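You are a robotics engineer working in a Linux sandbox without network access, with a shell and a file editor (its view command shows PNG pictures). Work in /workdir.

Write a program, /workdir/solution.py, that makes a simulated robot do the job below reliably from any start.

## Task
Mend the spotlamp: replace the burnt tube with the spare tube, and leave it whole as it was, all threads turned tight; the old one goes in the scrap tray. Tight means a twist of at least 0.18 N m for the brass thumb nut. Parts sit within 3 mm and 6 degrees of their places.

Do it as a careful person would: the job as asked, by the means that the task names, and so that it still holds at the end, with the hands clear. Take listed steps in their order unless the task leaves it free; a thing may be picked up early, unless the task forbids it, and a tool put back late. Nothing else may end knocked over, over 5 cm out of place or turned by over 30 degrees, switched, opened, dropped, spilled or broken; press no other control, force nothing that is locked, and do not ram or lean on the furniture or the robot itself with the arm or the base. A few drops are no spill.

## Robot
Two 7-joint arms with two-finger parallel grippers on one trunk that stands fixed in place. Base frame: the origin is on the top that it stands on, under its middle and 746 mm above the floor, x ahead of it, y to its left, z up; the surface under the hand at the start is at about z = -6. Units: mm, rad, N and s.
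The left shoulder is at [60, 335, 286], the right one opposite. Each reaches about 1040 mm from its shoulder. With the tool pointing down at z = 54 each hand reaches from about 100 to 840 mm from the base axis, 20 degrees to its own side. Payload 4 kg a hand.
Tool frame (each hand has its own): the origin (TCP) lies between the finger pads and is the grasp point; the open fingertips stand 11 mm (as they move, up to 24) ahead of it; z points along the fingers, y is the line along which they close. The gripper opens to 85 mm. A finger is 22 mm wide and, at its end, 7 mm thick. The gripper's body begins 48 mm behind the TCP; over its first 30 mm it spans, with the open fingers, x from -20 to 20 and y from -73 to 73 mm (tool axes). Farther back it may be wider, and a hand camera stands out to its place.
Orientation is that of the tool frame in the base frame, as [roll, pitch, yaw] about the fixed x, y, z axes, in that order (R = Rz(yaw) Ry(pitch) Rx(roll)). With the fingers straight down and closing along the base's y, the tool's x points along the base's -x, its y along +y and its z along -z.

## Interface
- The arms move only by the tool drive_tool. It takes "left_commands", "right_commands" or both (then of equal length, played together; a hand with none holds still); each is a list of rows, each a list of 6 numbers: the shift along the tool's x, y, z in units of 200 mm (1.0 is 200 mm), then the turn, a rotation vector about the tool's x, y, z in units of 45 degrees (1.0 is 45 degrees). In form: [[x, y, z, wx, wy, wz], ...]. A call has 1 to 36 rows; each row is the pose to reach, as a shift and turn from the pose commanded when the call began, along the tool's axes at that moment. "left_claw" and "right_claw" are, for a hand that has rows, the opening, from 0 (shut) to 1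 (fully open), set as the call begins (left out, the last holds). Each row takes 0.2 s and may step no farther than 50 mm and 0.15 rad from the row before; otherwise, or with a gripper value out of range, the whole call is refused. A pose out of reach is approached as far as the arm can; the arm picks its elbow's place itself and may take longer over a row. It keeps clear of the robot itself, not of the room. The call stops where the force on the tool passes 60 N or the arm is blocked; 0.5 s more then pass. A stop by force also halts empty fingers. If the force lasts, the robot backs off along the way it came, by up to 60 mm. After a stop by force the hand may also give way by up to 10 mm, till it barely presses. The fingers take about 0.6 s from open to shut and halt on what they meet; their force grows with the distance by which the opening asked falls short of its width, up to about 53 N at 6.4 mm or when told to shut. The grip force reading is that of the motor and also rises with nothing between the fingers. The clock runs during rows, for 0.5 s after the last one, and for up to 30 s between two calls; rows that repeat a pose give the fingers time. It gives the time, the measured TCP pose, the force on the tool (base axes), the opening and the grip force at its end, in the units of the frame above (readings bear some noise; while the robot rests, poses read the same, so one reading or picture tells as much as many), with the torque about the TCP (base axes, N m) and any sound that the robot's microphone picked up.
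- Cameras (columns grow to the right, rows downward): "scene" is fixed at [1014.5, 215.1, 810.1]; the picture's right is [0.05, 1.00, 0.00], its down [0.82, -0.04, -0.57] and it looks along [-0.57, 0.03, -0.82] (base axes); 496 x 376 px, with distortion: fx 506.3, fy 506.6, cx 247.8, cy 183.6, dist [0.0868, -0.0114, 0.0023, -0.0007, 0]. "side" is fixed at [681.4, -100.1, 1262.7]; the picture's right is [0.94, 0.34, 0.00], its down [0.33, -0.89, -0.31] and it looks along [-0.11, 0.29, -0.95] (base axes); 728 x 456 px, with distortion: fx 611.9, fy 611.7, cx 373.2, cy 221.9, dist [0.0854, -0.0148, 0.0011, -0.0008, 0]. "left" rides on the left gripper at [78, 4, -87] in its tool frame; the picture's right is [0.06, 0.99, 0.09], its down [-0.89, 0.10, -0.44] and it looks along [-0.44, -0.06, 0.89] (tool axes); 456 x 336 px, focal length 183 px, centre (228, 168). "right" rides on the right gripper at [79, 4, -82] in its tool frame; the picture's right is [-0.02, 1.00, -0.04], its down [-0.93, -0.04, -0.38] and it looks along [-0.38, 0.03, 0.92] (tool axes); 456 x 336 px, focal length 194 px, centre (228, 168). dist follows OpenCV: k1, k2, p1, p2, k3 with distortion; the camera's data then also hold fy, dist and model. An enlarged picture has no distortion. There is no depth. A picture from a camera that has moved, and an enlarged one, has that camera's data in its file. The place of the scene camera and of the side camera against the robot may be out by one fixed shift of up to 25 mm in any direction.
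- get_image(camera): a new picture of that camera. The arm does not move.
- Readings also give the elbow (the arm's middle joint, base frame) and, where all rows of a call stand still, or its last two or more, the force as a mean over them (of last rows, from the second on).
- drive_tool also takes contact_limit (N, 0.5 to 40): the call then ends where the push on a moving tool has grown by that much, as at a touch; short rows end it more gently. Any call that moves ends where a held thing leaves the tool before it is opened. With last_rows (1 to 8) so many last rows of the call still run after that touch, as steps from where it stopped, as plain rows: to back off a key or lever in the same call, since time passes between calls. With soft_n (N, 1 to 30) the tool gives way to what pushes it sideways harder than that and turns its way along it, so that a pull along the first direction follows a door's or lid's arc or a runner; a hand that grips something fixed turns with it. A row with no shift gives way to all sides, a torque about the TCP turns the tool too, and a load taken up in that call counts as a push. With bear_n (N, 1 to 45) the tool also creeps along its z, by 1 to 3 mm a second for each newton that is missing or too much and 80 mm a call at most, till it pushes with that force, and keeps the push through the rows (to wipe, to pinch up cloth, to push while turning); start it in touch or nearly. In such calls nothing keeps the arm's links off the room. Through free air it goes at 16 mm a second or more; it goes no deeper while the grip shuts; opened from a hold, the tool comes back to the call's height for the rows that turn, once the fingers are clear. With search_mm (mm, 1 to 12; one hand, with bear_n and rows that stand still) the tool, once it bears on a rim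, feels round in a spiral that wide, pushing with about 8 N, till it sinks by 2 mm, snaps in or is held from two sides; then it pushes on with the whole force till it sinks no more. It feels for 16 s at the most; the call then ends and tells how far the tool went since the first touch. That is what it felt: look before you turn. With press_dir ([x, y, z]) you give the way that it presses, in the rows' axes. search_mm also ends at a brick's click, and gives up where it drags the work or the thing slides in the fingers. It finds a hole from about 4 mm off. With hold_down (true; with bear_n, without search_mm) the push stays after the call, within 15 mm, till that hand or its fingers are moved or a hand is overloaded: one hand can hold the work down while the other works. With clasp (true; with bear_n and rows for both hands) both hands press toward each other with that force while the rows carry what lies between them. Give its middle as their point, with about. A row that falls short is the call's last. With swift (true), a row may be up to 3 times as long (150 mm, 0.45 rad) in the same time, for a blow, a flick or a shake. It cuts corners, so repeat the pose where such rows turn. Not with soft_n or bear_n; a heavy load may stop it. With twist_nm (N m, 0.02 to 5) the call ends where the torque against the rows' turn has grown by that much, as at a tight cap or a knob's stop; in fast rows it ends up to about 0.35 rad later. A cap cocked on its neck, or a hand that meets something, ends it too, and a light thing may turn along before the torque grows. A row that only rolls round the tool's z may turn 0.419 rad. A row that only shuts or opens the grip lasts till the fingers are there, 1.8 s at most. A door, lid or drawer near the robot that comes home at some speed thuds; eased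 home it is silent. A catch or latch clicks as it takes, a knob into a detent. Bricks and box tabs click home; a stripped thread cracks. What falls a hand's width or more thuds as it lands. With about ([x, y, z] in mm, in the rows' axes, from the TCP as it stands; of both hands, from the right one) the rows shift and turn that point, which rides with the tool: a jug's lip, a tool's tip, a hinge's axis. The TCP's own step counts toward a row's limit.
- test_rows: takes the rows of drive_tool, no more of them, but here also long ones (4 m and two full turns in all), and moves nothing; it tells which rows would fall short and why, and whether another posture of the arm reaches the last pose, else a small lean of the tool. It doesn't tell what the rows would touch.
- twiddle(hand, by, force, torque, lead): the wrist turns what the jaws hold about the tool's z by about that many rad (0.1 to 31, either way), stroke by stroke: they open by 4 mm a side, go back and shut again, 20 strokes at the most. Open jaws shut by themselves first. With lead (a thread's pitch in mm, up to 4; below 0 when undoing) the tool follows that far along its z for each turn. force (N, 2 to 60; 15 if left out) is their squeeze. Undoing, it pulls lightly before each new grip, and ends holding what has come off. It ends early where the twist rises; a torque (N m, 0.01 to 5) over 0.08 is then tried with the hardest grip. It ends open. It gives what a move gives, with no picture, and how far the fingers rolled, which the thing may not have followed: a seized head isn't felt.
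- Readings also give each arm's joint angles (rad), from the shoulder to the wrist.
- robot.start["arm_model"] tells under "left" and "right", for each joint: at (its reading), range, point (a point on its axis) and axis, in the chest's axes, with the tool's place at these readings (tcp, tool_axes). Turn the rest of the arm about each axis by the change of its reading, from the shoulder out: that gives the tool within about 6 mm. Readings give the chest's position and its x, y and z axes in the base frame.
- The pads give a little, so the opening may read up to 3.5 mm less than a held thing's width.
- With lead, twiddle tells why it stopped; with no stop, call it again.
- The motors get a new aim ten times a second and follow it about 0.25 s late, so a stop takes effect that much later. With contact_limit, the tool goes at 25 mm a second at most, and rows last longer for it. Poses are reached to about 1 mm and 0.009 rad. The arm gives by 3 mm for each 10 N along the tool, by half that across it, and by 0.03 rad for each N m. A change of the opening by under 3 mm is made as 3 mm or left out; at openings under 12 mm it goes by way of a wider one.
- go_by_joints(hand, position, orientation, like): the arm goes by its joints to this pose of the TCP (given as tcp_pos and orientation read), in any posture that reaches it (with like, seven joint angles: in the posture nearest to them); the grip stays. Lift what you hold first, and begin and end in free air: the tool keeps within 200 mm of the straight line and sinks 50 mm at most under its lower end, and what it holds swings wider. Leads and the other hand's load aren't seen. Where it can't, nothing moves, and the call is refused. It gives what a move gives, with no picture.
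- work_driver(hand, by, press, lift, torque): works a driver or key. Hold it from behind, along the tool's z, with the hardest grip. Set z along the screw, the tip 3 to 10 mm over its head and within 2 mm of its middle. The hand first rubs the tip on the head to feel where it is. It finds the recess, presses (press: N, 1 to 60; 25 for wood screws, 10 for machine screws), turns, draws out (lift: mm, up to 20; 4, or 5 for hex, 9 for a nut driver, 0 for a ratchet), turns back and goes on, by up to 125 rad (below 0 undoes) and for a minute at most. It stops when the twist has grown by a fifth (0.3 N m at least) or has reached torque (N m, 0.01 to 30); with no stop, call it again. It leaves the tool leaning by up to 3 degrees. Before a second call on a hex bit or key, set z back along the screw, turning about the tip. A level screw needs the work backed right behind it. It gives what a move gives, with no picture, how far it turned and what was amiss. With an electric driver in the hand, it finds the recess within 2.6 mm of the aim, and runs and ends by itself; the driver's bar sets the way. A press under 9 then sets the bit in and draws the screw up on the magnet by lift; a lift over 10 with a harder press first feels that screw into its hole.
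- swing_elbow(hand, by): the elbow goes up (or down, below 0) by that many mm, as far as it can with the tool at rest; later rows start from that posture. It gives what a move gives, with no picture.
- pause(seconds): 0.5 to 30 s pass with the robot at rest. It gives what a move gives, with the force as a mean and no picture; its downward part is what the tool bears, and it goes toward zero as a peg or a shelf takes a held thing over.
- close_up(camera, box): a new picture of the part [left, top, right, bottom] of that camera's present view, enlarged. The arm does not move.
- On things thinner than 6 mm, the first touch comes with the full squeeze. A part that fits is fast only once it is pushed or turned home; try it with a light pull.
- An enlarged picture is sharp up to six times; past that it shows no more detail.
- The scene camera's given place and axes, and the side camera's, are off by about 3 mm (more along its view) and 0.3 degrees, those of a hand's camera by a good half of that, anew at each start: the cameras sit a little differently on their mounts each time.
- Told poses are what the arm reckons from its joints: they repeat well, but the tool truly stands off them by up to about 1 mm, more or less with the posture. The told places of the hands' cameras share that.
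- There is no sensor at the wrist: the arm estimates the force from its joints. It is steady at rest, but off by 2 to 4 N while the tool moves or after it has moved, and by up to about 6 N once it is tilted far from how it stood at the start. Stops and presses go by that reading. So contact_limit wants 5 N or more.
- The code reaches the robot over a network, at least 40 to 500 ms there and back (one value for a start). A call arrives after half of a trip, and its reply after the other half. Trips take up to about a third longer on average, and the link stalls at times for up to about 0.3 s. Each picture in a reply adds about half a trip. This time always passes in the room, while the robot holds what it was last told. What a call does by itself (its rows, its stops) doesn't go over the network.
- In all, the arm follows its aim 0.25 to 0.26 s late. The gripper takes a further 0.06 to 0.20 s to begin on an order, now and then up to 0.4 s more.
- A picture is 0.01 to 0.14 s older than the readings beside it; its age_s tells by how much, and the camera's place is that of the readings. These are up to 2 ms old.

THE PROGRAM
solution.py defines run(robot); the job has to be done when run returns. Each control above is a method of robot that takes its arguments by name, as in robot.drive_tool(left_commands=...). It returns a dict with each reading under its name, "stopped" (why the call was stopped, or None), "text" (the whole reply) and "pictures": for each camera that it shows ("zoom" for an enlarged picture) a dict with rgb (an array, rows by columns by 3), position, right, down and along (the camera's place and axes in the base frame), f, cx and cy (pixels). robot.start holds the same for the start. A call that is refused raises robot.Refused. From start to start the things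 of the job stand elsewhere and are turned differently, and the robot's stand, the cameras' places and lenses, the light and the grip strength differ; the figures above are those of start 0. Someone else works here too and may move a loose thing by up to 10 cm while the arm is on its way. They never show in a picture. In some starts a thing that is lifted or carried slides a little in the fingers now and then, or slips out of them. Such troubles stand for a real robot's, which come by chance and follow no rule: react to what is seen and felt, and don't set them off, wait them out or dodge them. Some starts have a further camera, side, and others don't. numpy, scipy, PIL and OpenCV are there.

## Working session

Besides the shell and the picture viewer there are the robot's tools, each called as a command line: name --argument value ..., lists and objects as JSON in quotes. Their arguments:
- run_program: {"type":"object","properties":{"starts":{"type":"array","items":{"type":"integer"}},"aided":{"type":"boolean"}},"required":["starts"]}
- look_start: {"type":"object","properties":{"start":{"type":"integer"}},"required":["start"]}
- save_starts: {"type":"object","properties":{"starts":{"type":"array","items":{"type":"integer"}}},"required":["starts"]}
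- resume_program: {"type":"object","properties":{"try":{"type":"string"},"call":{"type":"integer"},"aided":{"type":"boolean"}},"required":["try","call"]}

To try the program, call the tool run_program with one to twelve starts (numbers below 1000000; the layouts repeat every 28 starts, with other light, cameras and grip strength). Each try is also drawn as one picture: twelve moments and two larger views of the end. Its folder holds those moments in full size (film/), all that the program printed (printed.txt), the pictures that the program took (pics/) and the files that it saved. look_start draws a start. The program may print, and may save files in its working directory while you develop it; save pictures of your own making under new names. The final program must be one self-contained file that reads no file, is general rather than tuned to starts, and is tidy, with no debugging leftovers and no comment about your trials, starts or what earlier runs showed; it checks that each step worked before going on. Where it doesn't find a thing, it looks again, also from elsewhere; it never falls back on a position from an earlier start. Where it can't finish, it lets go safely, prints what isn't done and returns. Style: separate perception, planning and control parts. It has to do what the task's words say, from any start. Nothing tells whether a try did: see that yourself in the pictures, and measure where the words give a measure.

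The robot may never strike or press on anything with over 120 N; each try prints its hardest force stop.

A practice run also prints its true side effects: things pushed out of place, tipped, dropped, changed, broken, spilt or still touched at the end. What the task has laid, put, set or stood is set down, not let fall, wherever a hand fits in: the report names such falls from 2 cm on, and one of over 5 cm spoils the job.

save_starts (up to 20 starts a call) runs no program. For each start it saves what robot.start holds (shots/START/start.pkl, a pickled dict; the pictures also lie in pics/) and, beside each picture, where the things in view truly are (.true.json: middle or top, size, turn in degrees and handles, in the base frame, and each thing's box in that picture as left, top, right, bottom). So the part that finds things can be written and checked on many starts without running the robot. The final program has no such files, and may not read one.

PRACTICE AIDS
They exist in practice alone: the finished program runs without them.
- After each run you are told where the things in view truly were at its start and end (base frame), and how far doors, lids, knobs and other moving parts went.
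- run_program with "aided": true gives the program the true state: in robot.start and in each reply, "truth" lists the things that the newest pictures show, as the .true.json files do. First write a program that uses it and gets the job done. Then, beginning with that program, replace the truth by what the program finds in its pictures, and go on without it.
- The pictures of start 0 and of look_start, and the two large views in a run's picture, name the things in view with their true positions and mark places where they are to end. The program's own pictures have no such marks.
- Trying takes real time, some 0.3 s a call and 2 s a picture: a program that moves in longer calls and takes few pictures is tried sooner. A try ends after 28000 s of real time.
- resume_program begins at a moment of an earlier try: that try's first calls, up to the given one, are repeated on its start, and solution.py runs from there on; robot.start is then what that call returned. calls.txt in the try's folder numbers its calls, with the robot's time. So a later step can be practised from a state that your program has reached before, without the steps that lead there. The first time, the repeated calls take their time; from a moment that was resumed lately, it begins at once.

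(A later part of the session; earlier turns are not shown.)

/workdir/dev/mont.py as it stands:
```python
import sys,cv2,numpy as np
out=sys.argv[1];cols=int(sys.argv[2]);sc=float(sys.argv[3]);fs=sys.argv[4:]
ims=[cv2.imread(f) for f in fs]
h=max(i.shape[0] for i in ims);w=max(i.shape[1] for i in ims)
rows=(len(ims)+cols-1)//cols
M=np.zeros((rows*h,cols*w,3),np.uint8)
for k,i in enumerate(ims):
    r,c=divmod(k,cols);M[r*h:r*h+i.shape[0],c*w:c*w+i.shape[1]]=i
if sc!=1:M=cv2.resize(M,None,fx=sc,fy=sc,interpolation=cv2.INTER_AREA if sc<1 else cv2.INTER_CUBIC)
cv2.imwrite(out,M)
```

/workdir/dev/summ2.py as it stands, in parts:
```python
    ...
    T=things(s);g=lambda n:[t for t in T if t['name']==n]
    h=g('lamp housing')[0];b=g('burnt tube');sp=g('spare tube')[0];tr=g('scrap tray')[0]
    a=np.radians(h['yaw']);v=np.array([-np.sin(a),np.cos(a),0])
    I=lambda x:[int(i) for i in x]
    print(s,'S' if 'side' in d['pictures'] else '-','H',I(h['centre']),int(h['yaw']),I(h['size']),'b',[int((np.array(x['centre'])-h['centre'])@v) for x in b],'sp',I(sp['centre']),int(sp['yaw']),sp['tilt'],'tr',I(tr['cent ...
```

View /workdir/view/a.png

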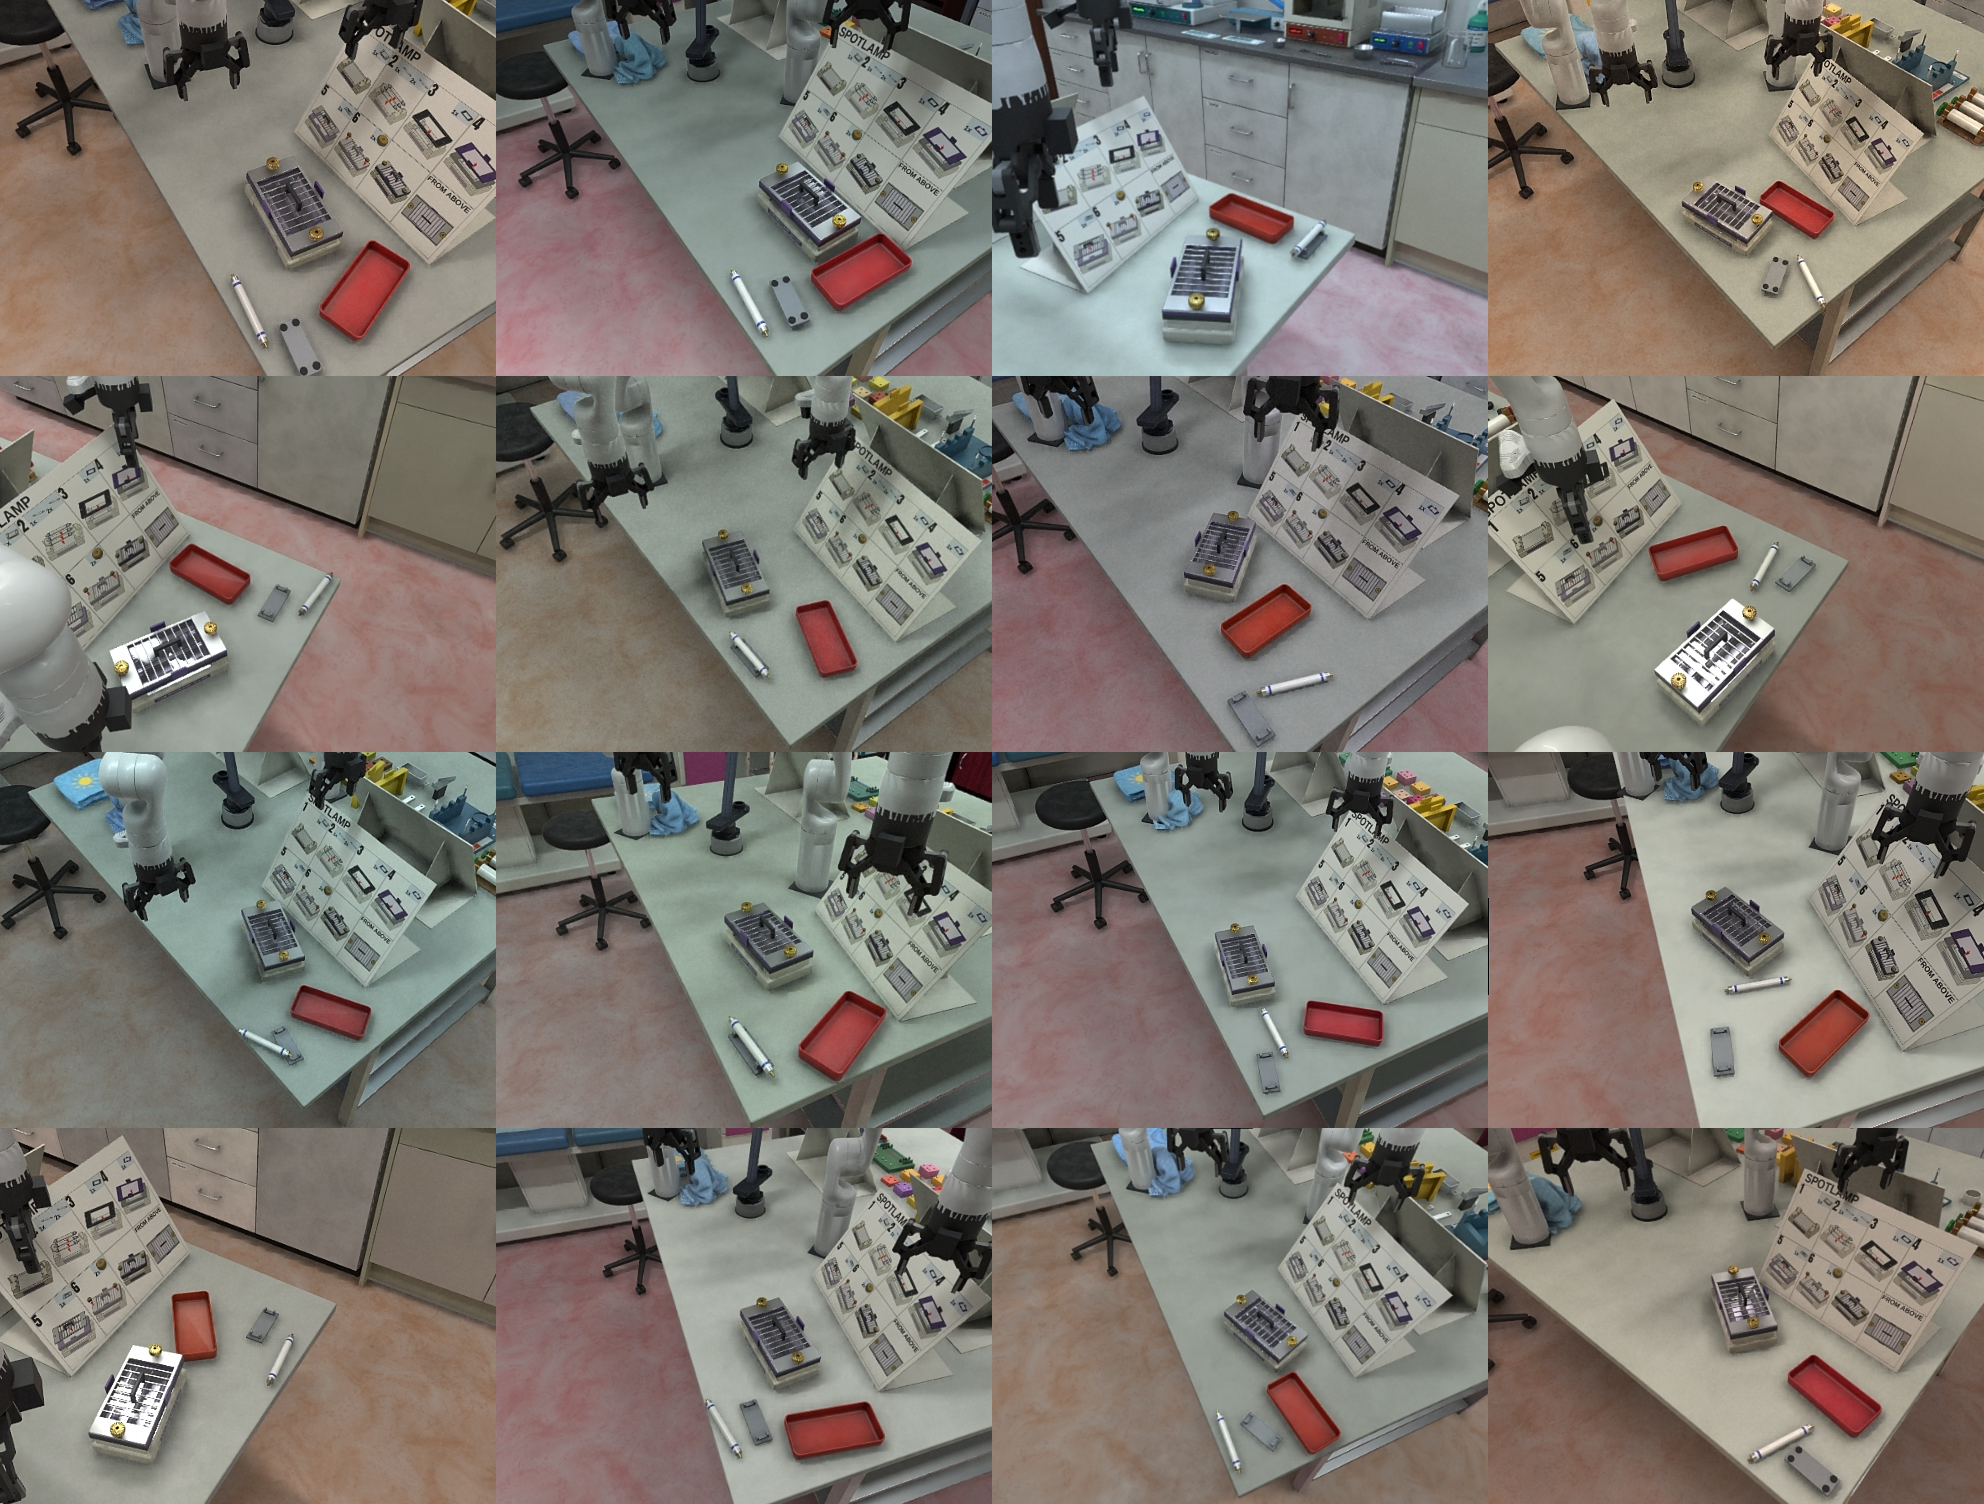

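```bash
cd /workdir && sed -i "s/tr=g('scrap tray')\[0\]/tr=g('scrap')[0]/; s/I(tr\['centre'\]\[:2\])/I(tr['top'][:2])/" dev/summ2.py && python3 dev/summ2.py $(seq 6 39)
```

```text
6 S H [608, -8, 38] 50 [199, 114, 83] b [0] sp [709, 248, 4] 49 0 tr [878, 231] 36 nz [78, 80] lf [551, 323] [55, 72, 80] []
7 S H [529, 46, 35] 54 [207, 118, 86] b [0] sp [736, 106, 0] 129 0 tr [650, 276] -54 nz [83, 82] lf [503, 404] [57, 74, 83] []
8 S H [574, -79, 39] 69 [208, 119, 86] b [0] sp [737, -44, 4] 127 0 tr [826, 57] 19 nz [82, 82] lf [614, 235] [57, 75, 84] []
9 S H [447, -182, 35] -38 [197, 113, 82] b [0] sp [677, -263, 2] 53 0 tr [770, -123] -100 nz [78, 78] lf [628, 134] [55, 72, 80] []
10 S H [629, -26, 40] -52 [196, 112, 81] b [0] sp [681, -190, 7] 162 0 tr [833, 11] 16 nz [78, 78] lf [586, 215] [54, 71, 79] []
11 S H [532, 179, 40] 91 [209, 119, 87] b [0] sp [801, 283, 19] -155 11 tr [707, 387] 95 nz [82, 82] lf [458, 519] [58, 75, 84] []
12 S H [604, -208, 40] 4 [209, 119, 87] b [0] sp [761, -358, 5] 4 0 tr [801, -142] 31 nz [83, 84] lf [563, 46] [57, 75, 84] []
13 S H [556, 428, 41] 48 [210, 120, 87] b [0] sp [788, 355, 5] -140 0 tr [673, 555] 45 nz [85, 85] lf [363, 546] [58, 76, 85] []
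14 S H [553, 226, 43] 78 [209, 119, 86] b [0] sp [780, 368, 21] 49 6 tr [667, 471] -134 nz [83, 84] lf [369, 485] [57, 75, 84] []
15 S H [631, 74, 33] 45 [201, 115, 83] b [0] sp [828, 240, -1] 10 0 tr [622, 253] -49 nz [79, 81] lf [472, 398] [55, 72, 81] []
16 S H [435, 294, 34] 19 [198, 113, 82] b [0] sp [758, 428, 1] -133 0 tr [528, 515] 47 nz [78, 79] lf [286, 552] [55, 71, 80] ['tube rest']
17 S H [550, -249, 36] -5 [209, 120, 87] b [0] sp [773, -313, 14] 12 6 tr [806, -129] 81 nz [85, 83] lf [656, 96] [58, 76, 85] ['tube rest']
18 S H [416, 345, 32] 2 [194, 111, 81] b [0] sp [650, 564, -1] 123 0 tr [537, 480] 57 nz [77, 77] lf [276, 562] [53, 70, 78] []
19 S H [655, 34, 40] 31 [207, 118, 86] b [0] sp [822, 240, 5] -132 169 tr [681, 319] -86 nz [83, 83] lf [487, 422] [57, 75, 84] []
20 S H [515, -217, 33] -16 [205, 117, 85] b [0] sp [743, -398, 3] -154 7 tr [770, -218] 124 nz [81, 81] lf [530, 0] [56, 74, 83] ['tube rest']
21 S H [399, 368, 40] 61 [203, 116, 84] b [0] sp [643, 470, 19] -118 11 tr [527, 601] -98 nz [80, 80] lf [241, 595] [56, 74, 82] ['tube rest']
22 S H [661, 153, 34] 31 [195, 112, 81] b [0] sp [812, 272, 1] -141 0 tr [748, 419] -174 nz [79, 77] lf [435, 431] [54, 71, 79] []
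23 S H [513, 246, 40] 67 [196, 112, 81] b [0] sp [612, 344, 7] -53 0 tr [660, 502] 68 nz [78, 79] lf [405, 570] [54, 71, 80] []
24 S H [516, 190, 32] 57 [198, 113, 82] b [0] sp [810, 218, -1] 47 0 tr [663, 360] -11 nz [79, 80] lf [494, 536] [55, 72, 80] []
25 S H [506, 390, 42] 56 [207, 118, 86] b [0] sp [746, 394, 7] -117 0 tr [634, 592] 43 nz [83, 83] lf [280, 556] [57, 75, 84] ['tube rest']
26 S H [603, 260, 39] 59 [207, 118, 86] b [0] sp [907, 248, 4] 37 11 tr [792, 399] 137 nz [82, 84] lf [441, 452] [57, 75, 84] []
27 S H [504, 178, 35] 2 [198, 113, 82] b [0] sp [833, 177, 1] -74 0 tr [758, 305] -61 nz [78, 79] lf [508, 431] [54, 71, 80] []
28 S H [456, 319, 35] 13 [196, 112, 81] b [0] sp [665, 380, 2] -56 0 tr [579, 201] 145 nz [79, 79] lf [348, 508] [54, 71, 80] ['tube rest']
29 S H [473, 382, 35] 44 [196, 112, 81] b [0] sp [729, 274, 2] 29 0 tr [654, 559] -87 nz [77, 77] lf [362, 527] [54, 71, 79] ['tube rest']
30 S H [490, 303, 32] 114 [197, 112, 81] b [0] sp [748, 321, -1] 16 0 tr [628, 483] 60 nz [79, 78] lf [345, 535] [54, 71, 80] []
31 S H [542, 249, 39] 39 [195, 111, 81] b [0] sp [807, 370, 19] 72 6 tr [678, 439] 53 nz [77, 77] lf [414, 532] [54, 71, 79] []
32 S H [594, 207, 36] 20 [195, 111, 81] b [0] sp [548, 390, 3] 28 0 tr [715, 446] 48 nz [77, 77] lf [390, 488] [54, 71, 79] []
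33 S H [540, 129, 34] 62 [203, 116, 84] b [0] sp [807, 181, 13] -156 11 tr [782, 331] 160 nz [80, 82] lf [530, 435] [56, 74, 82] []
34 S H [608, -8, 38] 50 [199, 114, 83] b [0] sp [709, 248, 4] 49 0 tr [878, 231] 36 nz [78, 80] lf [551, 323] [55, 72, 80] []
35 S H [529, 46, 35] 54 [207, 118, 86] b [0] sp [736, 106, 0] 129 0 tr [650, 276] -54 nz [83, 82] lf [503, 404] [57, 74, 83] []
36 S H [574, -79, 39] 69 [208, 119, 86] b [0] sp [737, -44, 4] 127 0 tr [826, 57] 19 nz [82, 82] lf [614, 235] [57, 75, 84] []
37 S H [447, -182, 35] -38 [197, 113, 82] b [0] sp [677, -263, 2] 53 0 tr [770, -123] -100 nz [78, 78] lf [628, 134] [55, 72, 80] []
38 S H [629, -26, 40] -52 [196, 112, 81] b [0] sp [681, -190, 7] 162 0 tr [833, 11] 16 nz [78, 78] lf [586, 215] [54, 71, 79] []
39 S H [532, 179, 40] 91 [209, 119, 87] b [0] sp [801, 283, 19] -155 11 tr [707, 387] 95 nz [82, 82] lf [458, 519] [58, 75, 84] []
```

```bash
cd /workdir && cat > dev/base.py <<'E'
import numpy as np, cv2, pickle
from scipy.spatial.transform import Rotation as Rot
def rpy(o): return Rot.from_euler('xyz',o).as_matrix()
def down(yaw):
    return Rot.from_euler('z',yaw).as_matrix()@np.diag([-1.,1,-1])
def project(p,X):
    d=np.asarray(X,float)-p['position']
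    z=d@p['along'];x=d@p['right']/z;y=d@p['down']/z
    return np.stack([p['f']*x+p['cx'],p.get('fy',p['f'])*y+p['cy']],-1)
class Arm:
    def __init__(s,robot,side):
        s.r=robot;s.side=side;s.last=robot.start
    @property
    def p(s): return np.array(s.last[s.side+'_tcp_pos'],float)
    @property
    def R(s): return rpy(s.last[s.side+'_orientation'])
    def show(s,tag=''):
        l=s.last;h=s.side
        print(tag,'t',l['time_s'],'p',l[h+'_tcp_pos'],'o',l[h+'_orientation'],'F',l[h+'_wrist_force'],'T',l[h+'_wrist_torque'],'w',l[h+'_grip_width'],'g',l[h+'_grasp_force'],'j7',l[h+'_joint angles'][6],'stop',l['stopped'],[x for x in l['text'].split('\n') if not x.startswith(('left_','right_','chest','time_s'))])
    def move(s,p=None,R=None,claw=None,step=45,rstep=.14,hold=0,tag='',**kw):
        p0,R0=s.p,s.R
        p=p0 if p is None else np.array(p,float);R=R0 if R is None else R
        d=R0.T@(p-p0);w=Rot.from_matrix(R0.T@R).as_rotvec()
        n=int(max(1,np.ceil(np.linalg.norm(d)/step),np.ceil(np.linalg.norm(w)/rstep)));n=min(n,36-hold)
        rows=[[*(d*k/n/200),*(w*k/n/(np.pi/4))] for k in range(1,n+1)]
        rows+=[rows[-1]]*hold
        a={s.side+'_commands':[[float(x) for x in r] for r in rows]}
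        if claw is not None:a[s.side+'_claw']=claw/85
        s.last=s.r.drive_tool(**a,**kw);s.show(tag+' ->'+str(np.round(p,1)));return s.last
    def zoom(s,X,half):
        pic=s.r.get_image(camera=s.side)['pictures'][s.side]
        u,v=project(pic,X)
        return s.r.close_up(camera=s.side,box=[int(u-half*1.357),int(v-half),int(u+half*1.357),int(v+half)])
def find(T,n): return [t for t in T if t['name']==n]
E
cat dev/base.py > solution.py; cat >> solution.py <<'E'
def run(robot):
    T=robot.start['truth']; print(T)
    if isinstance(T,dict):T=T['things']
    h=find(T,'lamp housing')[0];c=np.array(h['centre']);yaw=np.radians(h['yaw'])
    r=robot.close_up(camera='side',box=[215,5,425,155]);print(r['text'],{k:v for k,v in r['pictures']['zoom'].items() if k!='rgb'},r['pictures']['zoom']['rgb'].shape)
    robot.close_up(camera='scene',box=[235,120,365,245])
    L=Arm(robot,'left')
    r=L.move(c+[0,0,300],down(yaw));print(list(r.keys()),list(r['pictures']))
    robot.close_up(camera='side',box=[215,5,425,155])
    robot.close_up(camera='side',box=[215,35,325,110])
    robot.close_up(camera='side',box=[315,10,425,85])
    robot.close_up(camera='side',box=[230,90,340,165])
    robot.close_up(camera='side',box=[320,60,430,135])
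    L.move(c+[0,0,130],down(yaw))
    L.zoom(c+[0,0,30],100)
    L.move(c+[0,0,130],down(yaw+np.pi/2))
    L.zoom(c+[0,0,30],90)
    u=np.array([np.cos(yaw),np.sin(yaw),0]);v=np.array([-u[1],u[0],0])
    L.move(c-v*130+[0,0,20],down(yaw+np.pi/2)@Rot.from_euler('y',0.0).as_matrix(),step=15) if 0 else None
    L.move(c-v*150+[0,0,130])
    R=Rot.from_rotvec(u*0.5).as_matrix()@down(yaw+np.pi/2)
    L.move(c-v*110+[0,0,40],R)
    L.zoom(c+[0,0,10],90)
    L.zoom(c+[0,0,20]+u*80,40)
E
```

```text
(no output)
```

run_program --starts '[0]' --aided true

```text
start 0: the program ran to its end; ended at 10 s after 20 calls; force stops 0; side effects: none; picture: runs/003_start0/film.png
truly, at the start (base frame, mm): lamp housing middle [456.0, 319.0, 35.0], turned 13.0 degrees; tube middle [463.0, 288.0, 34.0], turned 13.0 degrees; spare tube middle [665.0, 380.0, 2.0], turned -56.0 degrees; tube middle [449.0, 350.0, 34.0], turned 13.0 degrees; tube retainer middle [456.0, 319.0, 48.0], turned 13.0 degrees; filter screen middle [456.0, 319.0, 65.0], turned 13.0 degrees; safety grille middle [456.0, 319.0, 74.0], turned 13.0 degrees; brass thumb nut middle [372.0, 300.0, 73.0], turned -147.0 degrees; brass thumb nut middle [541.0, 338.0, 73.0], turned -134.0 degrees; burnt tube middle [456.0, 319.0, 34.0], turned 13.0 degrees; scrap top [579.0, 201.0, -2.0], turned 145.0 degrees; spotlamp leaflet middle [348.0, 508.0, 118.0], turned 41.0 degrees; scrap tray middle [579.0, 201.0, 8.0], turned 145.0 degrees
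truly, at the end (base frame, mm): lamp housing middle [456.0, 319.0, 35.0], turned 13.0 degrees; tube middle [463.0, 288.0, 34.0], turned 13.0 degrees; spare tube middle [665.0, 380.0, 2.0], turned -56.0 degrees; tube middle [449.0, 350.0, 34.0], turned 13.0 degrees; tube retainer middle [456.0, 319.0, 48.0], turned 13.0 degrees; filter screen middle [456.0, 319.0, 65.0], turned 13.0 degrees; safety grille middle [456.0, 319.0, 74.0], turned 13.0 degrees; brass thumb nut middle [372.0, 300.0, 73.0], turned -147.0 degrees; brass thumb nut middle [541.0, 338.0, 73.0], turned -134.0 degrees; burnt tube middle [456.0, 319.0, 34.0], turned 13.0 degrees; scrap top [579.0, 201.0, -2.0], turned 145.0 degrees; spotlamp leaflet middle [348.0, 508.0, 118.0], turned 41.0 degrees; scrap tray middle [579.0, 201.0, 8.0], turned 145.0 degrees; tube rest middle [761.0, 355.0, 4.0], turned 9.0 degrees
entre': [348.0, 508.0, 118.0], 'size': [391.0, 179.0, 247.0], 'yaw': 41.0, 'tilt': 0, 'foot_top_z': [-6.0, 241.0]}, {'name': 'scrap tray', 'centre': [579.0, 201.0, 8.0], 'size': [84.0, 178.0, 28.0], 'yaw': 145.0, 'tilt': 0, 'foot_top_z': [-6.0, 22.0]}]
3.06 times; it has an f, cx and cy of its own {'position': array([ 681.4, -100.1, 1262.7]), 'right': array([0.9387, 0.3446, 0.    ]), 'down': array([ 0.3275, -0.8921, -0.3113]), 'along': array([-0.1073,  0.2922, -0.9503]), 'f': 1870.1, 'cx': 524.9, 'cy': 656.7, 'age_s': 0.131} (453, 728, 3)
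 ->[456. 319. 335.] t 2.3 p [455.9, 318.7, 334.7] o [3.136, 0.002, -2.917] F [0.4, 1.7, -0.2] T [-0.05, 0.07, 0.16] w 85.2 g 0.0 j7 -3.058 stop None ["left joints allow a turn about the tool's z of: [6.283, -0.349]"]
['stopped', 'text', 'time_s', 'left_tcp_pos', 'left_orientation', 'left_wrist_force', 'left_wrist_torque', 'left_grip_width', 'left_grasp_force', 'left_joint angles', 'left_elbow', 'right_tcp_pos', 'right_orientation', 'right_wrist_force', 'right_wrist_torque', 'right_grip_width', 'right_grasp_force', 'right_joint angles', 'right_elbow', "left joints allow a turn about the tool's z of", 'chest position', 'chest axes', 'truth', 'pictures'] []
 ->[456. 319. 165.] t 5.0 p [456.1, 318.5, 165.2] o [-3.137, -0.005, -2.911] F [-0.2, 0.3, 0.0] T [0.03, 0.04, 0.1] w 85.2 g 0.1 j7 -2.723 stop None ["left joints allow a turn about the tool's z of: [6.283, -0.349]"]
 ->[456. 319. 165.] t 7.2 p [456.2, 317.9, 165.2] o [-3.138, -0.002, -2.415] F [0.4, 0.1, -0.9] T [0.01, -0.03, 0.08] w 85.2 g 0.1 j7 -3.063 stop None ['left hand out of reach, approached as far as the arm can: row 5 (row 5: the arm would meet the other arm; short by 0.0 mm and 0.157 rad)', "left joints allow a turn about the tool's z of: [6.283, 0.0]"]
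 ->[489.7 172.8 165. ] t 8.6 p [456.2, 318.0, 165.3] o [-3.138, -0.002, -2.415] F [0.4, -0.1, -1.0] T [0.04, -0.05, 0.08] w 85.2 g 0.0 j7 -3.063 stop None ['left hand out of reach, approached as far as the arm can: row 1 (row 1: the arm would meet the other arm; short by 37.0 mm and 0.0 rad)', "left joints allow a turn about the tool's z of: [6.283, 0.0]"]
 ->[480.7 211.8  75. ] t 9.4 p [456.2, 318.0, 165.3] o [-3.138, -0.002, -2.415] F [0.3, 0.1, -1.1] T [0.02, -0.05, 0.07] w 85.2 g 0.0 j7 -3.063 stop None ['left hand out of reach, approached as far as the arm can: row 1 (row 1: the arm would meet the other arm; short by 16.0 mm and 0.122 rad)', "left joints allow a turn about the tool's z of: [6.283, 0.0]"]
```

```bash
cd /workdir; ls runs/003_start0 runs/003_start0/pics | tr '\n' ' '; cat runs/003_start0/calls.txt | cut -c1-150
```

```text
runs/003_start0: calls.txt film film.png pics printed.txt solution.py  runs/003_start0/pics: 000_left.json 000_left.png 000_right.json 000_right.png 000_scene.json 000_scene.png 000_side.json 000_side.png 001_zoom.json 001_zoom.png 002_zoom.json 002_zoom.png 004_zoom.json 004_zoom.png 005_zoom.json 005_zoom.png 006_zoom.json 006_zoom.png 007_zoom.json 007_zoom.png 008_zoom.json 008_zoom.png 010_left.json 010_left.png 012_zoom.json 012_zoom.png 014_left.json 014_left.png 015_zoom.json 015_zoom.png 018_left.json 018_left.png 019_zoom.json 019_zoom.png 020_left.json 020_left.png 021_zoom.json 021_zoom.png 1 0.1 s close_up
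2 0.3 s close_up
3 2.3 s drive_tool
4 2.5 s close_up
5 2.6 s close_up
6 2.9 s close_up
7 3.1 s close_up
8 3.3 s close_up
9 5.0 s drive_tool
10 5.1 s get_image
11 5.5 s close_up
12 7.2 s drive_tool
13 7.4 s get_image
14 7.6 s close_up
15 8.6 s drive_tool
16 9.4 s drive_tool
17 9.6 s get_image
18 9.8 s close_up
19 10.0 s get_image
20 10.2 s close_up
```

```bash
cd /workdir/runs/003_start0/pics && python3 ../../../dev/mont.py ../../../view/a.png 2 1 005_zoom.png 006_zoom.png 007_zoom.png 008_zoom.png; python3 ../../../dev/mont.py ../../../view/b.png 2 1.5 002_zoom.png 010_left.png 012_zoom.png 021_zoom.png
```

```text
(no output)
```

View /workdir/view/a.png

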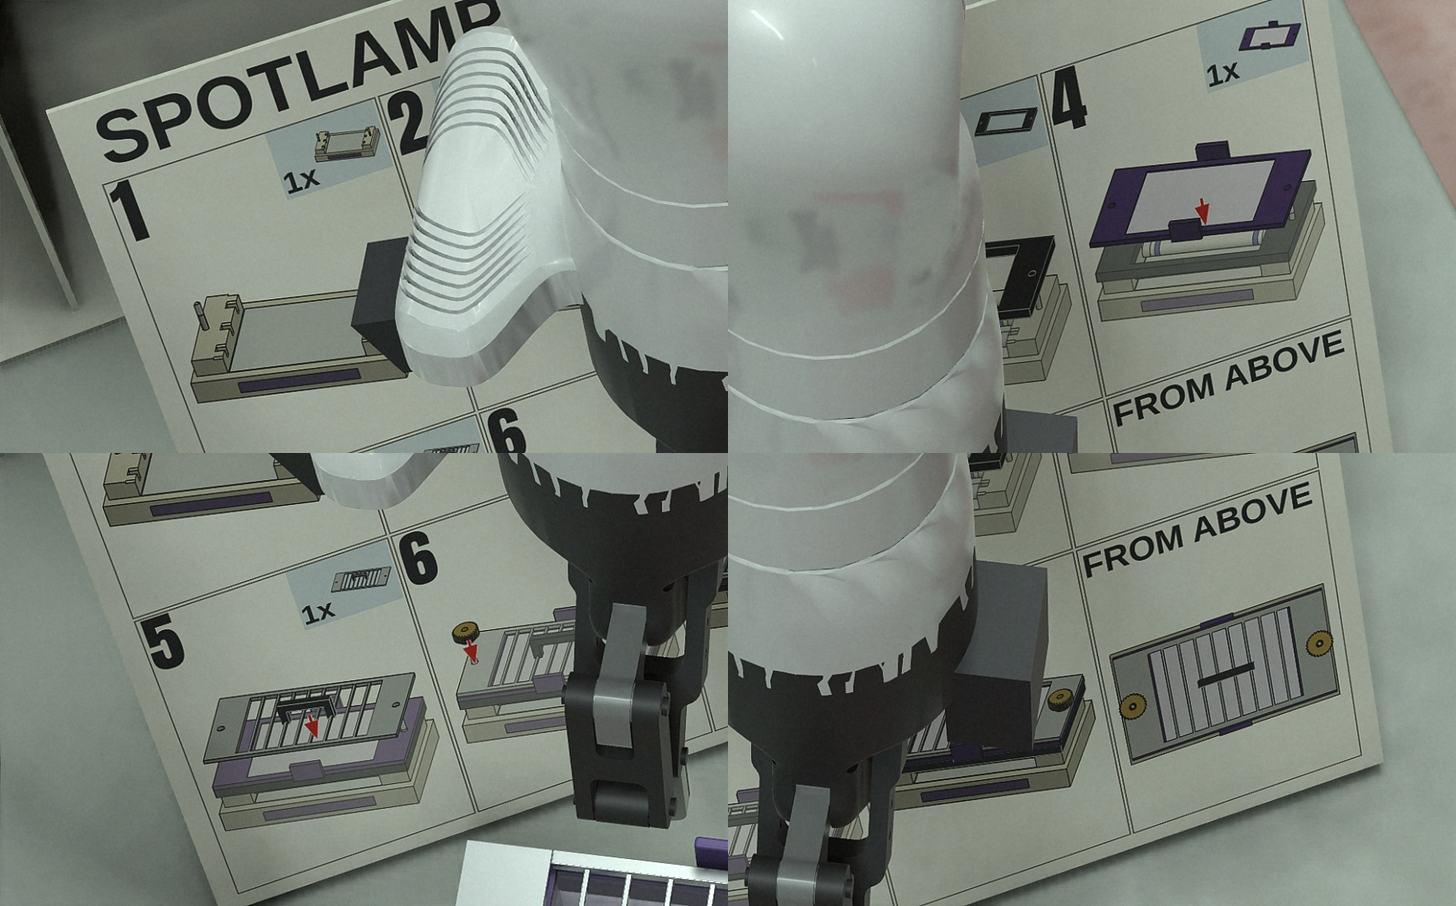

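View /workdir/view/b.png

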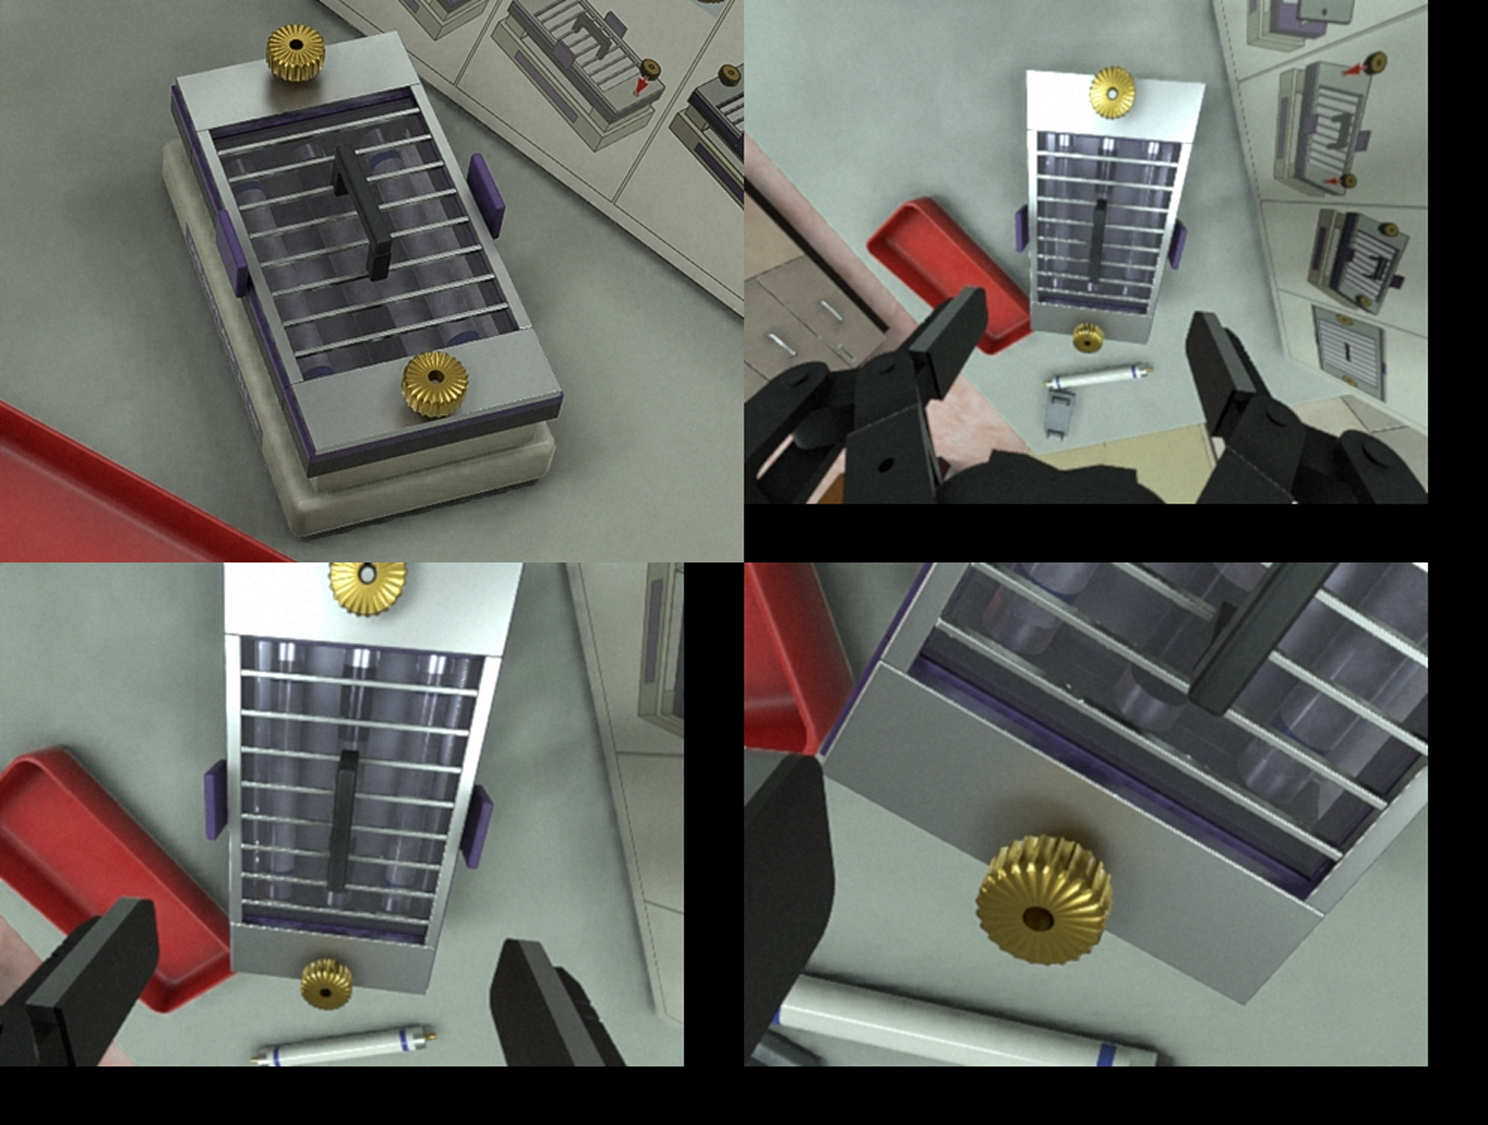

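```bash
cd /workdir/runs/003_start0/pics && python3 -c "
import cv2
i=cv2.imread('001_zoom.png')[60:290,190:560];cv2.imwrite('/workdir/view/a.png',cv2.resize(i,None,fx=2.5,fy=2.5,interpolation=cv2.INTER_CUBIC))"
```

```text
(no output)
```

View /workdir/view/a.png

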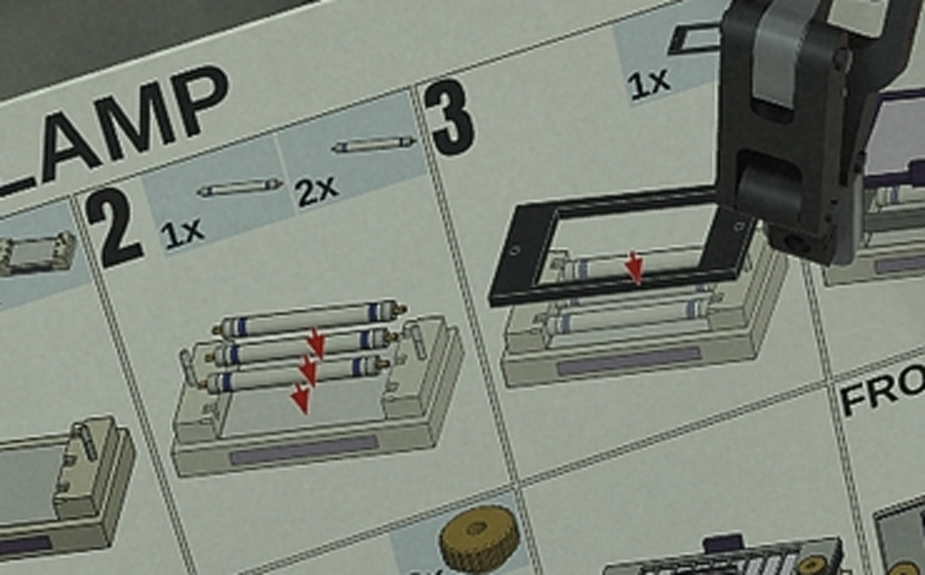

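```bash
cd /workdir && cat > dev/base.py <<'E'
import numpy as np, cv2, pickle
from scipy.spatial.transform import Rotation as Rot
np.set_printoptions(precision=2,suppress=True,linewidth=200)
FLIP=np.diag([1.,-1,-1]);UP=np.array([0,0,1.])
def wrap(a): return (a+np.pi)%(2*np.pi)-np.pi
def rv(v): return Rot.from_rotvec(v).as_matrix()
def tool(heading,lean=(0,0,0)): return rv(lean)@rv([0,0,heading])@FLIP
def split(R):
    ax=np.cross(-UP,R[:,2]);s=np.linalg.norm(ax)
    lean=ax/s*np.arctan2(s,-R[2,2]) if s>1e-9 else np.zeros(3)
    x=rv(-lean)@R[:,0]
    return np.arctan2(x[1],x[0]),lean
def project(p,X):
    d=np.asarray(X,float)-p['position']
    z=d@p['along'];x=d@p['right']/z;y=d@p['down']/z
    return np.stack([p['f']*x+p['cx'],p.get('fy',p['f'])*y+p['cy']],-1)
class Rig:
    def __init__(s,robot): s.r=robot;s.last=robot.start;s.truth={};s.note(robot.start);s.n=0
    def note(s,r):
        T=r.get('truth') or []
        for n in {t['name'] for t in T}:
            L=[t for t in T if t['name']==n]
            s.truth[n]=L
    def call(s,f,**k):
        r=getattr(s.r,f)(**k);s.note(r);s.n+=1
        if 'left_tcp_pos' in r:s.last=r
        return r
class Arm:
    def __init__(s,rig,side):
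        s.rig=rig;s.side=side;s.sg=1 if side=='left' else -1;s.sh=np.array([60,335*s.sg,286.])
    def g(s,k): return s.rig.last[s.side+'_'+k]
    @property
    def p(s): return np.array(s.g('tcp_pos'),float)
    @property
    def R(s): return Rot.from_euler('xyz',s.g('orientation')).as_matrix()
    def az(s,p): return np.arctan2(p[1]-s.sh[1],p[0]-s.sh[0])
    def show(s,tag=''):
        l=s.rig.last;h,le=split(s.R)
        print(s.rig.n,tag,'t',l['time_s'],'p',s.p,'h %.1f'%np.degrees(h),'lean',np.degrees(le[:2]),'F',s.g('wrist_force'),'T',s.g('wrist_torque'),'w',s.g('grip_width'),'g',s.g('grasp_force'),'j7',s.g('joint angles')[6],l['stopped'] or '',[x for x in l['text'].split('\n') if not x.startswith(('left_','right_','chest','time_s','left joints','right joints'))] or '')
    def drive(s,rows,claw=None,tag='',**kw):
        a={s.side+'_commands':[[float(x) for x in r] for r in rows]}
        if claw is not None:a[s.side+'_claw']=claw/85
        r=s.rig.call('drive_tool',**a,**kw)
        if tag is not None:s.show(tag)
        return r
    def move(s,p=None,R=None,claw=None,step=45,rstep=.135,hold=0,tag='',**kw):
        p0,R0=s.p,s.R
        p=p0 if p is None else np.array(p,float);R=R0 if R is None else R
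        h0,l0=split(R0);h1,l1=split(R)
        phi0=-s.sg*s.g('joint angles')[6];daz=s.az(p)-s.az(p0)
        phi1=wrap(phi0+h1-h0-daz);dh=phi1-phi0+daz
        n=int(max(1,np.ceil(np.linalg.norm(p-p0)/step),np.ceil((abs(dh)+np.linalg.norm(l1-l0))/rstep)))
        P=[(p0+(p-p0)*k/n,tool(h0+dh*k/n,l0+(l1-l0)*k/n)) for k in range(1,n+1)];P+=[P[-1]]*hold
        m=20 if abs(dh)>2.8 else 36
        while P:
            C,P=P[:m],P[m:]
            rows=[[*(R0.T@(q-p0)/200),*(Rot.from_matrix(R0.T@Q).as_rotvec()/(np.pi/4))] for q,Q in C]
            r=s.drive(rows,claw,tag if not P else None,**kw);p0,R0=C[-1]
            if r['stopped']:break
        return r
    def fine(s,p,R,tag='',**kw):
        s.move(p,R,hold=1,tag=None,**kw);e=s.p-p;s.move(p,R,hold=1,tag=tag+' e0 %s'%e);print('    err',s.p-p,np.degrees(Rot.from_matrix(s.R@R.T).as_rotvec()))
    def grip(s,w,tag='grip'): return s.drive([[0]*6]*2,w,tag)
    def zoom(s,X,half,cam=None):
        cam=cam or s.side
        pic=s.rig.call('get_image',camera=cam)['pictures'][cam]
        H,W=pic['rgb'].shape[:2]
        for x in np.atleast_2d(X):
            u,v=project(pic,x);hw=half*W/H
            u=np.clip(u,hw,W-hw);v=np.clip(v,half,H-half)
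            r=s.rig.call('close_up',camera=cam,box=[int(u-hw),int(v-half),int(u+hw),int(v+half)])
        return r
def tr(rig,*names):
    for n in names:
        for t in rig.truth.get(n,[]):print('     TRUE',n,t['centre'],t['yaw'],t['tilt'],t['foot_top_z'])
E
cat dev/base.py > solution.py; cat >> solution.py <<'E'
def run(robot):
    rig=Rig(robot);L=Arm(rig,'left');Rr=Arm(rig,'right')
    h=rig.truth['lamp housing'][0];c=np.array(h['centre']);yaw=np.radians(h['yaw']);z0=h['foot_top_z'][0]
    u=np.array([np.cos(yaw),np.sin(yaw),0]);v=np.array([-u[1],u[0],0])
    nuts=[np.array(t['centre']) for t in rig.truth['brass thumb nut']]
    Rr.move([330,-450,350],tool(1.5),tag='park')
    R=tool(yaw-np.pi/2)
    L.move(c+[0,0,300],R,claw=45,tag='over')
    for i,n in enumerate(nuts):
        L.fine(n+[0,0,50],R,tag='hover',claw=45)
        L.zoom(n,40)
        L.fine(n+[0,0,18],R,tag='down',step=10)
        L.zoom(n,40);L.zoom(n,32,'scene')
        L.grip(21)
        L.zoom(n,40);L.zoom(n,32,'scene');tr(rig,'brass thumb nut')
        for k in range(8):
            r=rig.call('twiddle',hand='left',by=-6.28 if i==0 else -31,lead=-2.5,force=20);L.show('tw')
            if k==0:print(r.keys())
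            L.zoom(n,32,'scene');tr(rig,'brass thumb nut','lamp housing')
            if L.g('grip_width')<26:break
        L.move(L.p+[0,0,30],step=8,tag='lift')
        L.zoom(n+[0,0,20],50);tr(rig,'brass thumb nut','lamp housing')
        q=np.array([430+i*40,100-i*40,z0+60])
        L.move(L.p+[0,0,40],tag='lift')
        L.move([q[0],q[1],L.p[2]],R,tag='carry')
        L.move(q,R);L.move(q-[0,0,50],R,contact_limit=6,step=5,tag='touch')
        L.grip(40);L.move(L.p+[0,0,150]);L.zoom(q-[0,0,50],50);tr(rig,'brass thumb nut')
E
```

```text
(no output)
```

run_program --starts '[0]' --aided true

```text
start 0: the program ran to its end; ended at 358 s after 78 calls; force stops 0; side effects: none; picture: runs/004_start0/film.png
truly, at the start (base frame, mm): lamp housing middle [456.0, 319.0, 35.0], turned 13.0 degrees; tube middle [463.0, 288.0, 34.0], turned 13.0 degrees; spare tube middle [665.0, 380.0, 2.0], turned -56.0 degrees; tube middle [449.0, 350.0, 34.0], turned 13.0 degrees; tube retainer middle [456.0, 319.0, 48.0], turned 13.0 degrees; filter screen middle [456.0, 319.0, 65.0], turned 13.0 degrees; safety grille middle [456.0, 319.0, 74.0], turned 13.0 degrees; brass thumb nut middle [372.0, 300.0, 73.0], turned -147.0 degrees; brass thumb nut middle [541.0, 338.0, 73.0], turned -134.0 degrees; burnt tube middle [456.0, 319.0, 34.0], turned 13.0 degrees; scrap top [579.0, 201.0, -2.0], turned 145.0 degrees; spotlamp leaflet middle [348.0, 508.0, 118.0], turned 41.0 degrees; scrap tray middle [579.0, 201.0, 8.0], turned 145.0 degrees
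truly, at the end (base frame, mm): lamp housing middle [456.0, 319.0, 35.0], turned 13.0 degrees; tube middle [463.0, 288.0, 34.0], turned 13.0 degrees; spare tube middle [665.0, 380.0, 2.0], turned -56.0 degrees; tube middle [449.0, 350.0, 34.0], turned 13.0 degrees; tube retainer middle [456.0, 319.0, 48.0], turned 13.0 degrees; filter screen middle [456.0, 319.0, 65.0], turned 13.0 degrees; safety grille middle [456.0, 319.0, 74.0], turned 13.0 degrees; brass thumb nut middle [430.0, 99.0, 2.0], turned 31.0 degrees; brass thumb nut middle [470.0, 60.0, 2.0], turned 41.0 degrees; burnt tube middle [456.0, 319.0, 34.0], turned 13.0 degrees; scrap top [579.0, 201.0, -2.0], turned 145.0 degrees; scrap tray middle [579.0, 201.0, 8.0], turned 145.0 degrees; tube rest middle [761.0, 355.0, 4.0], turned 9.0 degrees
left_elbow', 'right_tcp_pos', 'right_orientation', 'right_wrist_force', 'right_mean force', 'right_wrist_torque', 'right_grip_width', 'right_grasp_force', 'right_joint angles', 'right_elbow', 'chest position', 'chest axes', 'fingers rolled', 'strokes', 'truth', 'pictures'])
     TRUE brass thumb nut [430.0, 99.0, 2.0] 31.0 0 [-6.0, 9.0]
     TRUE brass thumb nut [541.0, 338.0, 75.0] -25.0 0 [68.0, 83.0]
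     TRUE lamp housing [456.0, 319.0, 35.0] 13.0 0 [-6.0, 75.0]
64 tw t 338.6 p [540.4 338.3 106.2] h -156.9 lean [-0.41  0.14] F [-0.2, -0.5, -1.8] T [0.12, -0.16, 0.05] w 24.0 g 52.9 j7 -2.862 it has come off its thread and is still held ['fingers rolled: -12.392', 'strokes: 5', 'stopped: it has come off its thread and is still held']
     TRUE brass thumb nut [430.0, 99.0, 2.0] 31.0 0 [-6.0, 9.0]
     TRUE brass thumb nut [541.0, 338.0, 82.0] -39.0 0 [75.0, 90.0]
     TRUE lamp housing [456.0, 319.0, 35.0] 13.0 0 [-6.0, 75.0]
67 lift t 340.5 p [541.  338.1 136. ] h -156.9 lean [-0.41  0.14] F [0.2, -0.8, -0.7] T [0.09, 0.11, 0.04] w 24.0 g 52.8 j7 -2.897  
     TRUE brass thumb nut [430.0, 99.0, 2.0] 31.0 0 [-6.0, 9.0]
     TRUE brass thumb nut [541.0, 338.0, 112.0] -39.0 0 [104.0, 120.0]
     TRUE lamp housing [456.0, 319.0, 35.0] 13.0 0 [-6.0, 75.0]
70 lift t 341.8 p [541.  338.9 176.3] h -157.0 lean [-0.38  0.09] F [-0.6, 0.8, -1.5] T [-0.2, 0.14, 0.31] w 24.0 g 52.3 j7 -2.941  
72 carry t 350.5 p [471.   59.2 175.4] h -77.0 lean [-0.18  0.29] F [0.4, 1.2, -2.0] T [-0.14, 0.04, 0.21] w 24.0 g 53.6 j7 0.665  
73  t 351.8 p [471.   60.1  54.8] h -76.8 lean [ 0.24 -0.27] F [-0.2, 1.7, -1.4] T [-0.22, 0.03, -0.1] w 24.0 g 52.7 j7 0.614  
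74 touch t 354.1 p [469.3  59.8  25.1] h -76.8 lean [ 0.33 -0.13] F [1.1, 1.4, 0.2] T [-0.08, 0.25, 0.14] w 24.0 g 52.6 j7 0.6 stopped in row 8 (left hand): the force on the tool changed by as much as was asked; the commanded pose now lies on the row's line, as far along as the tool got ["stopped in row 8 (left hand): the force on the tool changed by as much as was asked; the commanded pose now lies on the row's line, as far along as the tool got"]
75 grip t 355.4 p [469.3  59.8  25.1] h -76.8 lean [ 0.33 -0.13] F [1.4, 1.4, -0.2] T [-0.12, 0.24, 0.14] w 39.5 g 0.1 j7 0.6  
76  t 357.0 p [469.9  61.3 175.9] h -76.8 lean [0.1  0.06] F [0.1, 0.4, -1.3] T [-0.04, 0.14, 0.05] w 39.5 g 0.0 j7 0.649  
     TRUE brass thumb nut [430.0, 99.0, 2.0] 31.0 0 [-6.0, 9.0]
     TRUE brass thumb nut [470.0, 60.0, 2.0] 41.0 0 [-6.0, 9.0]
```

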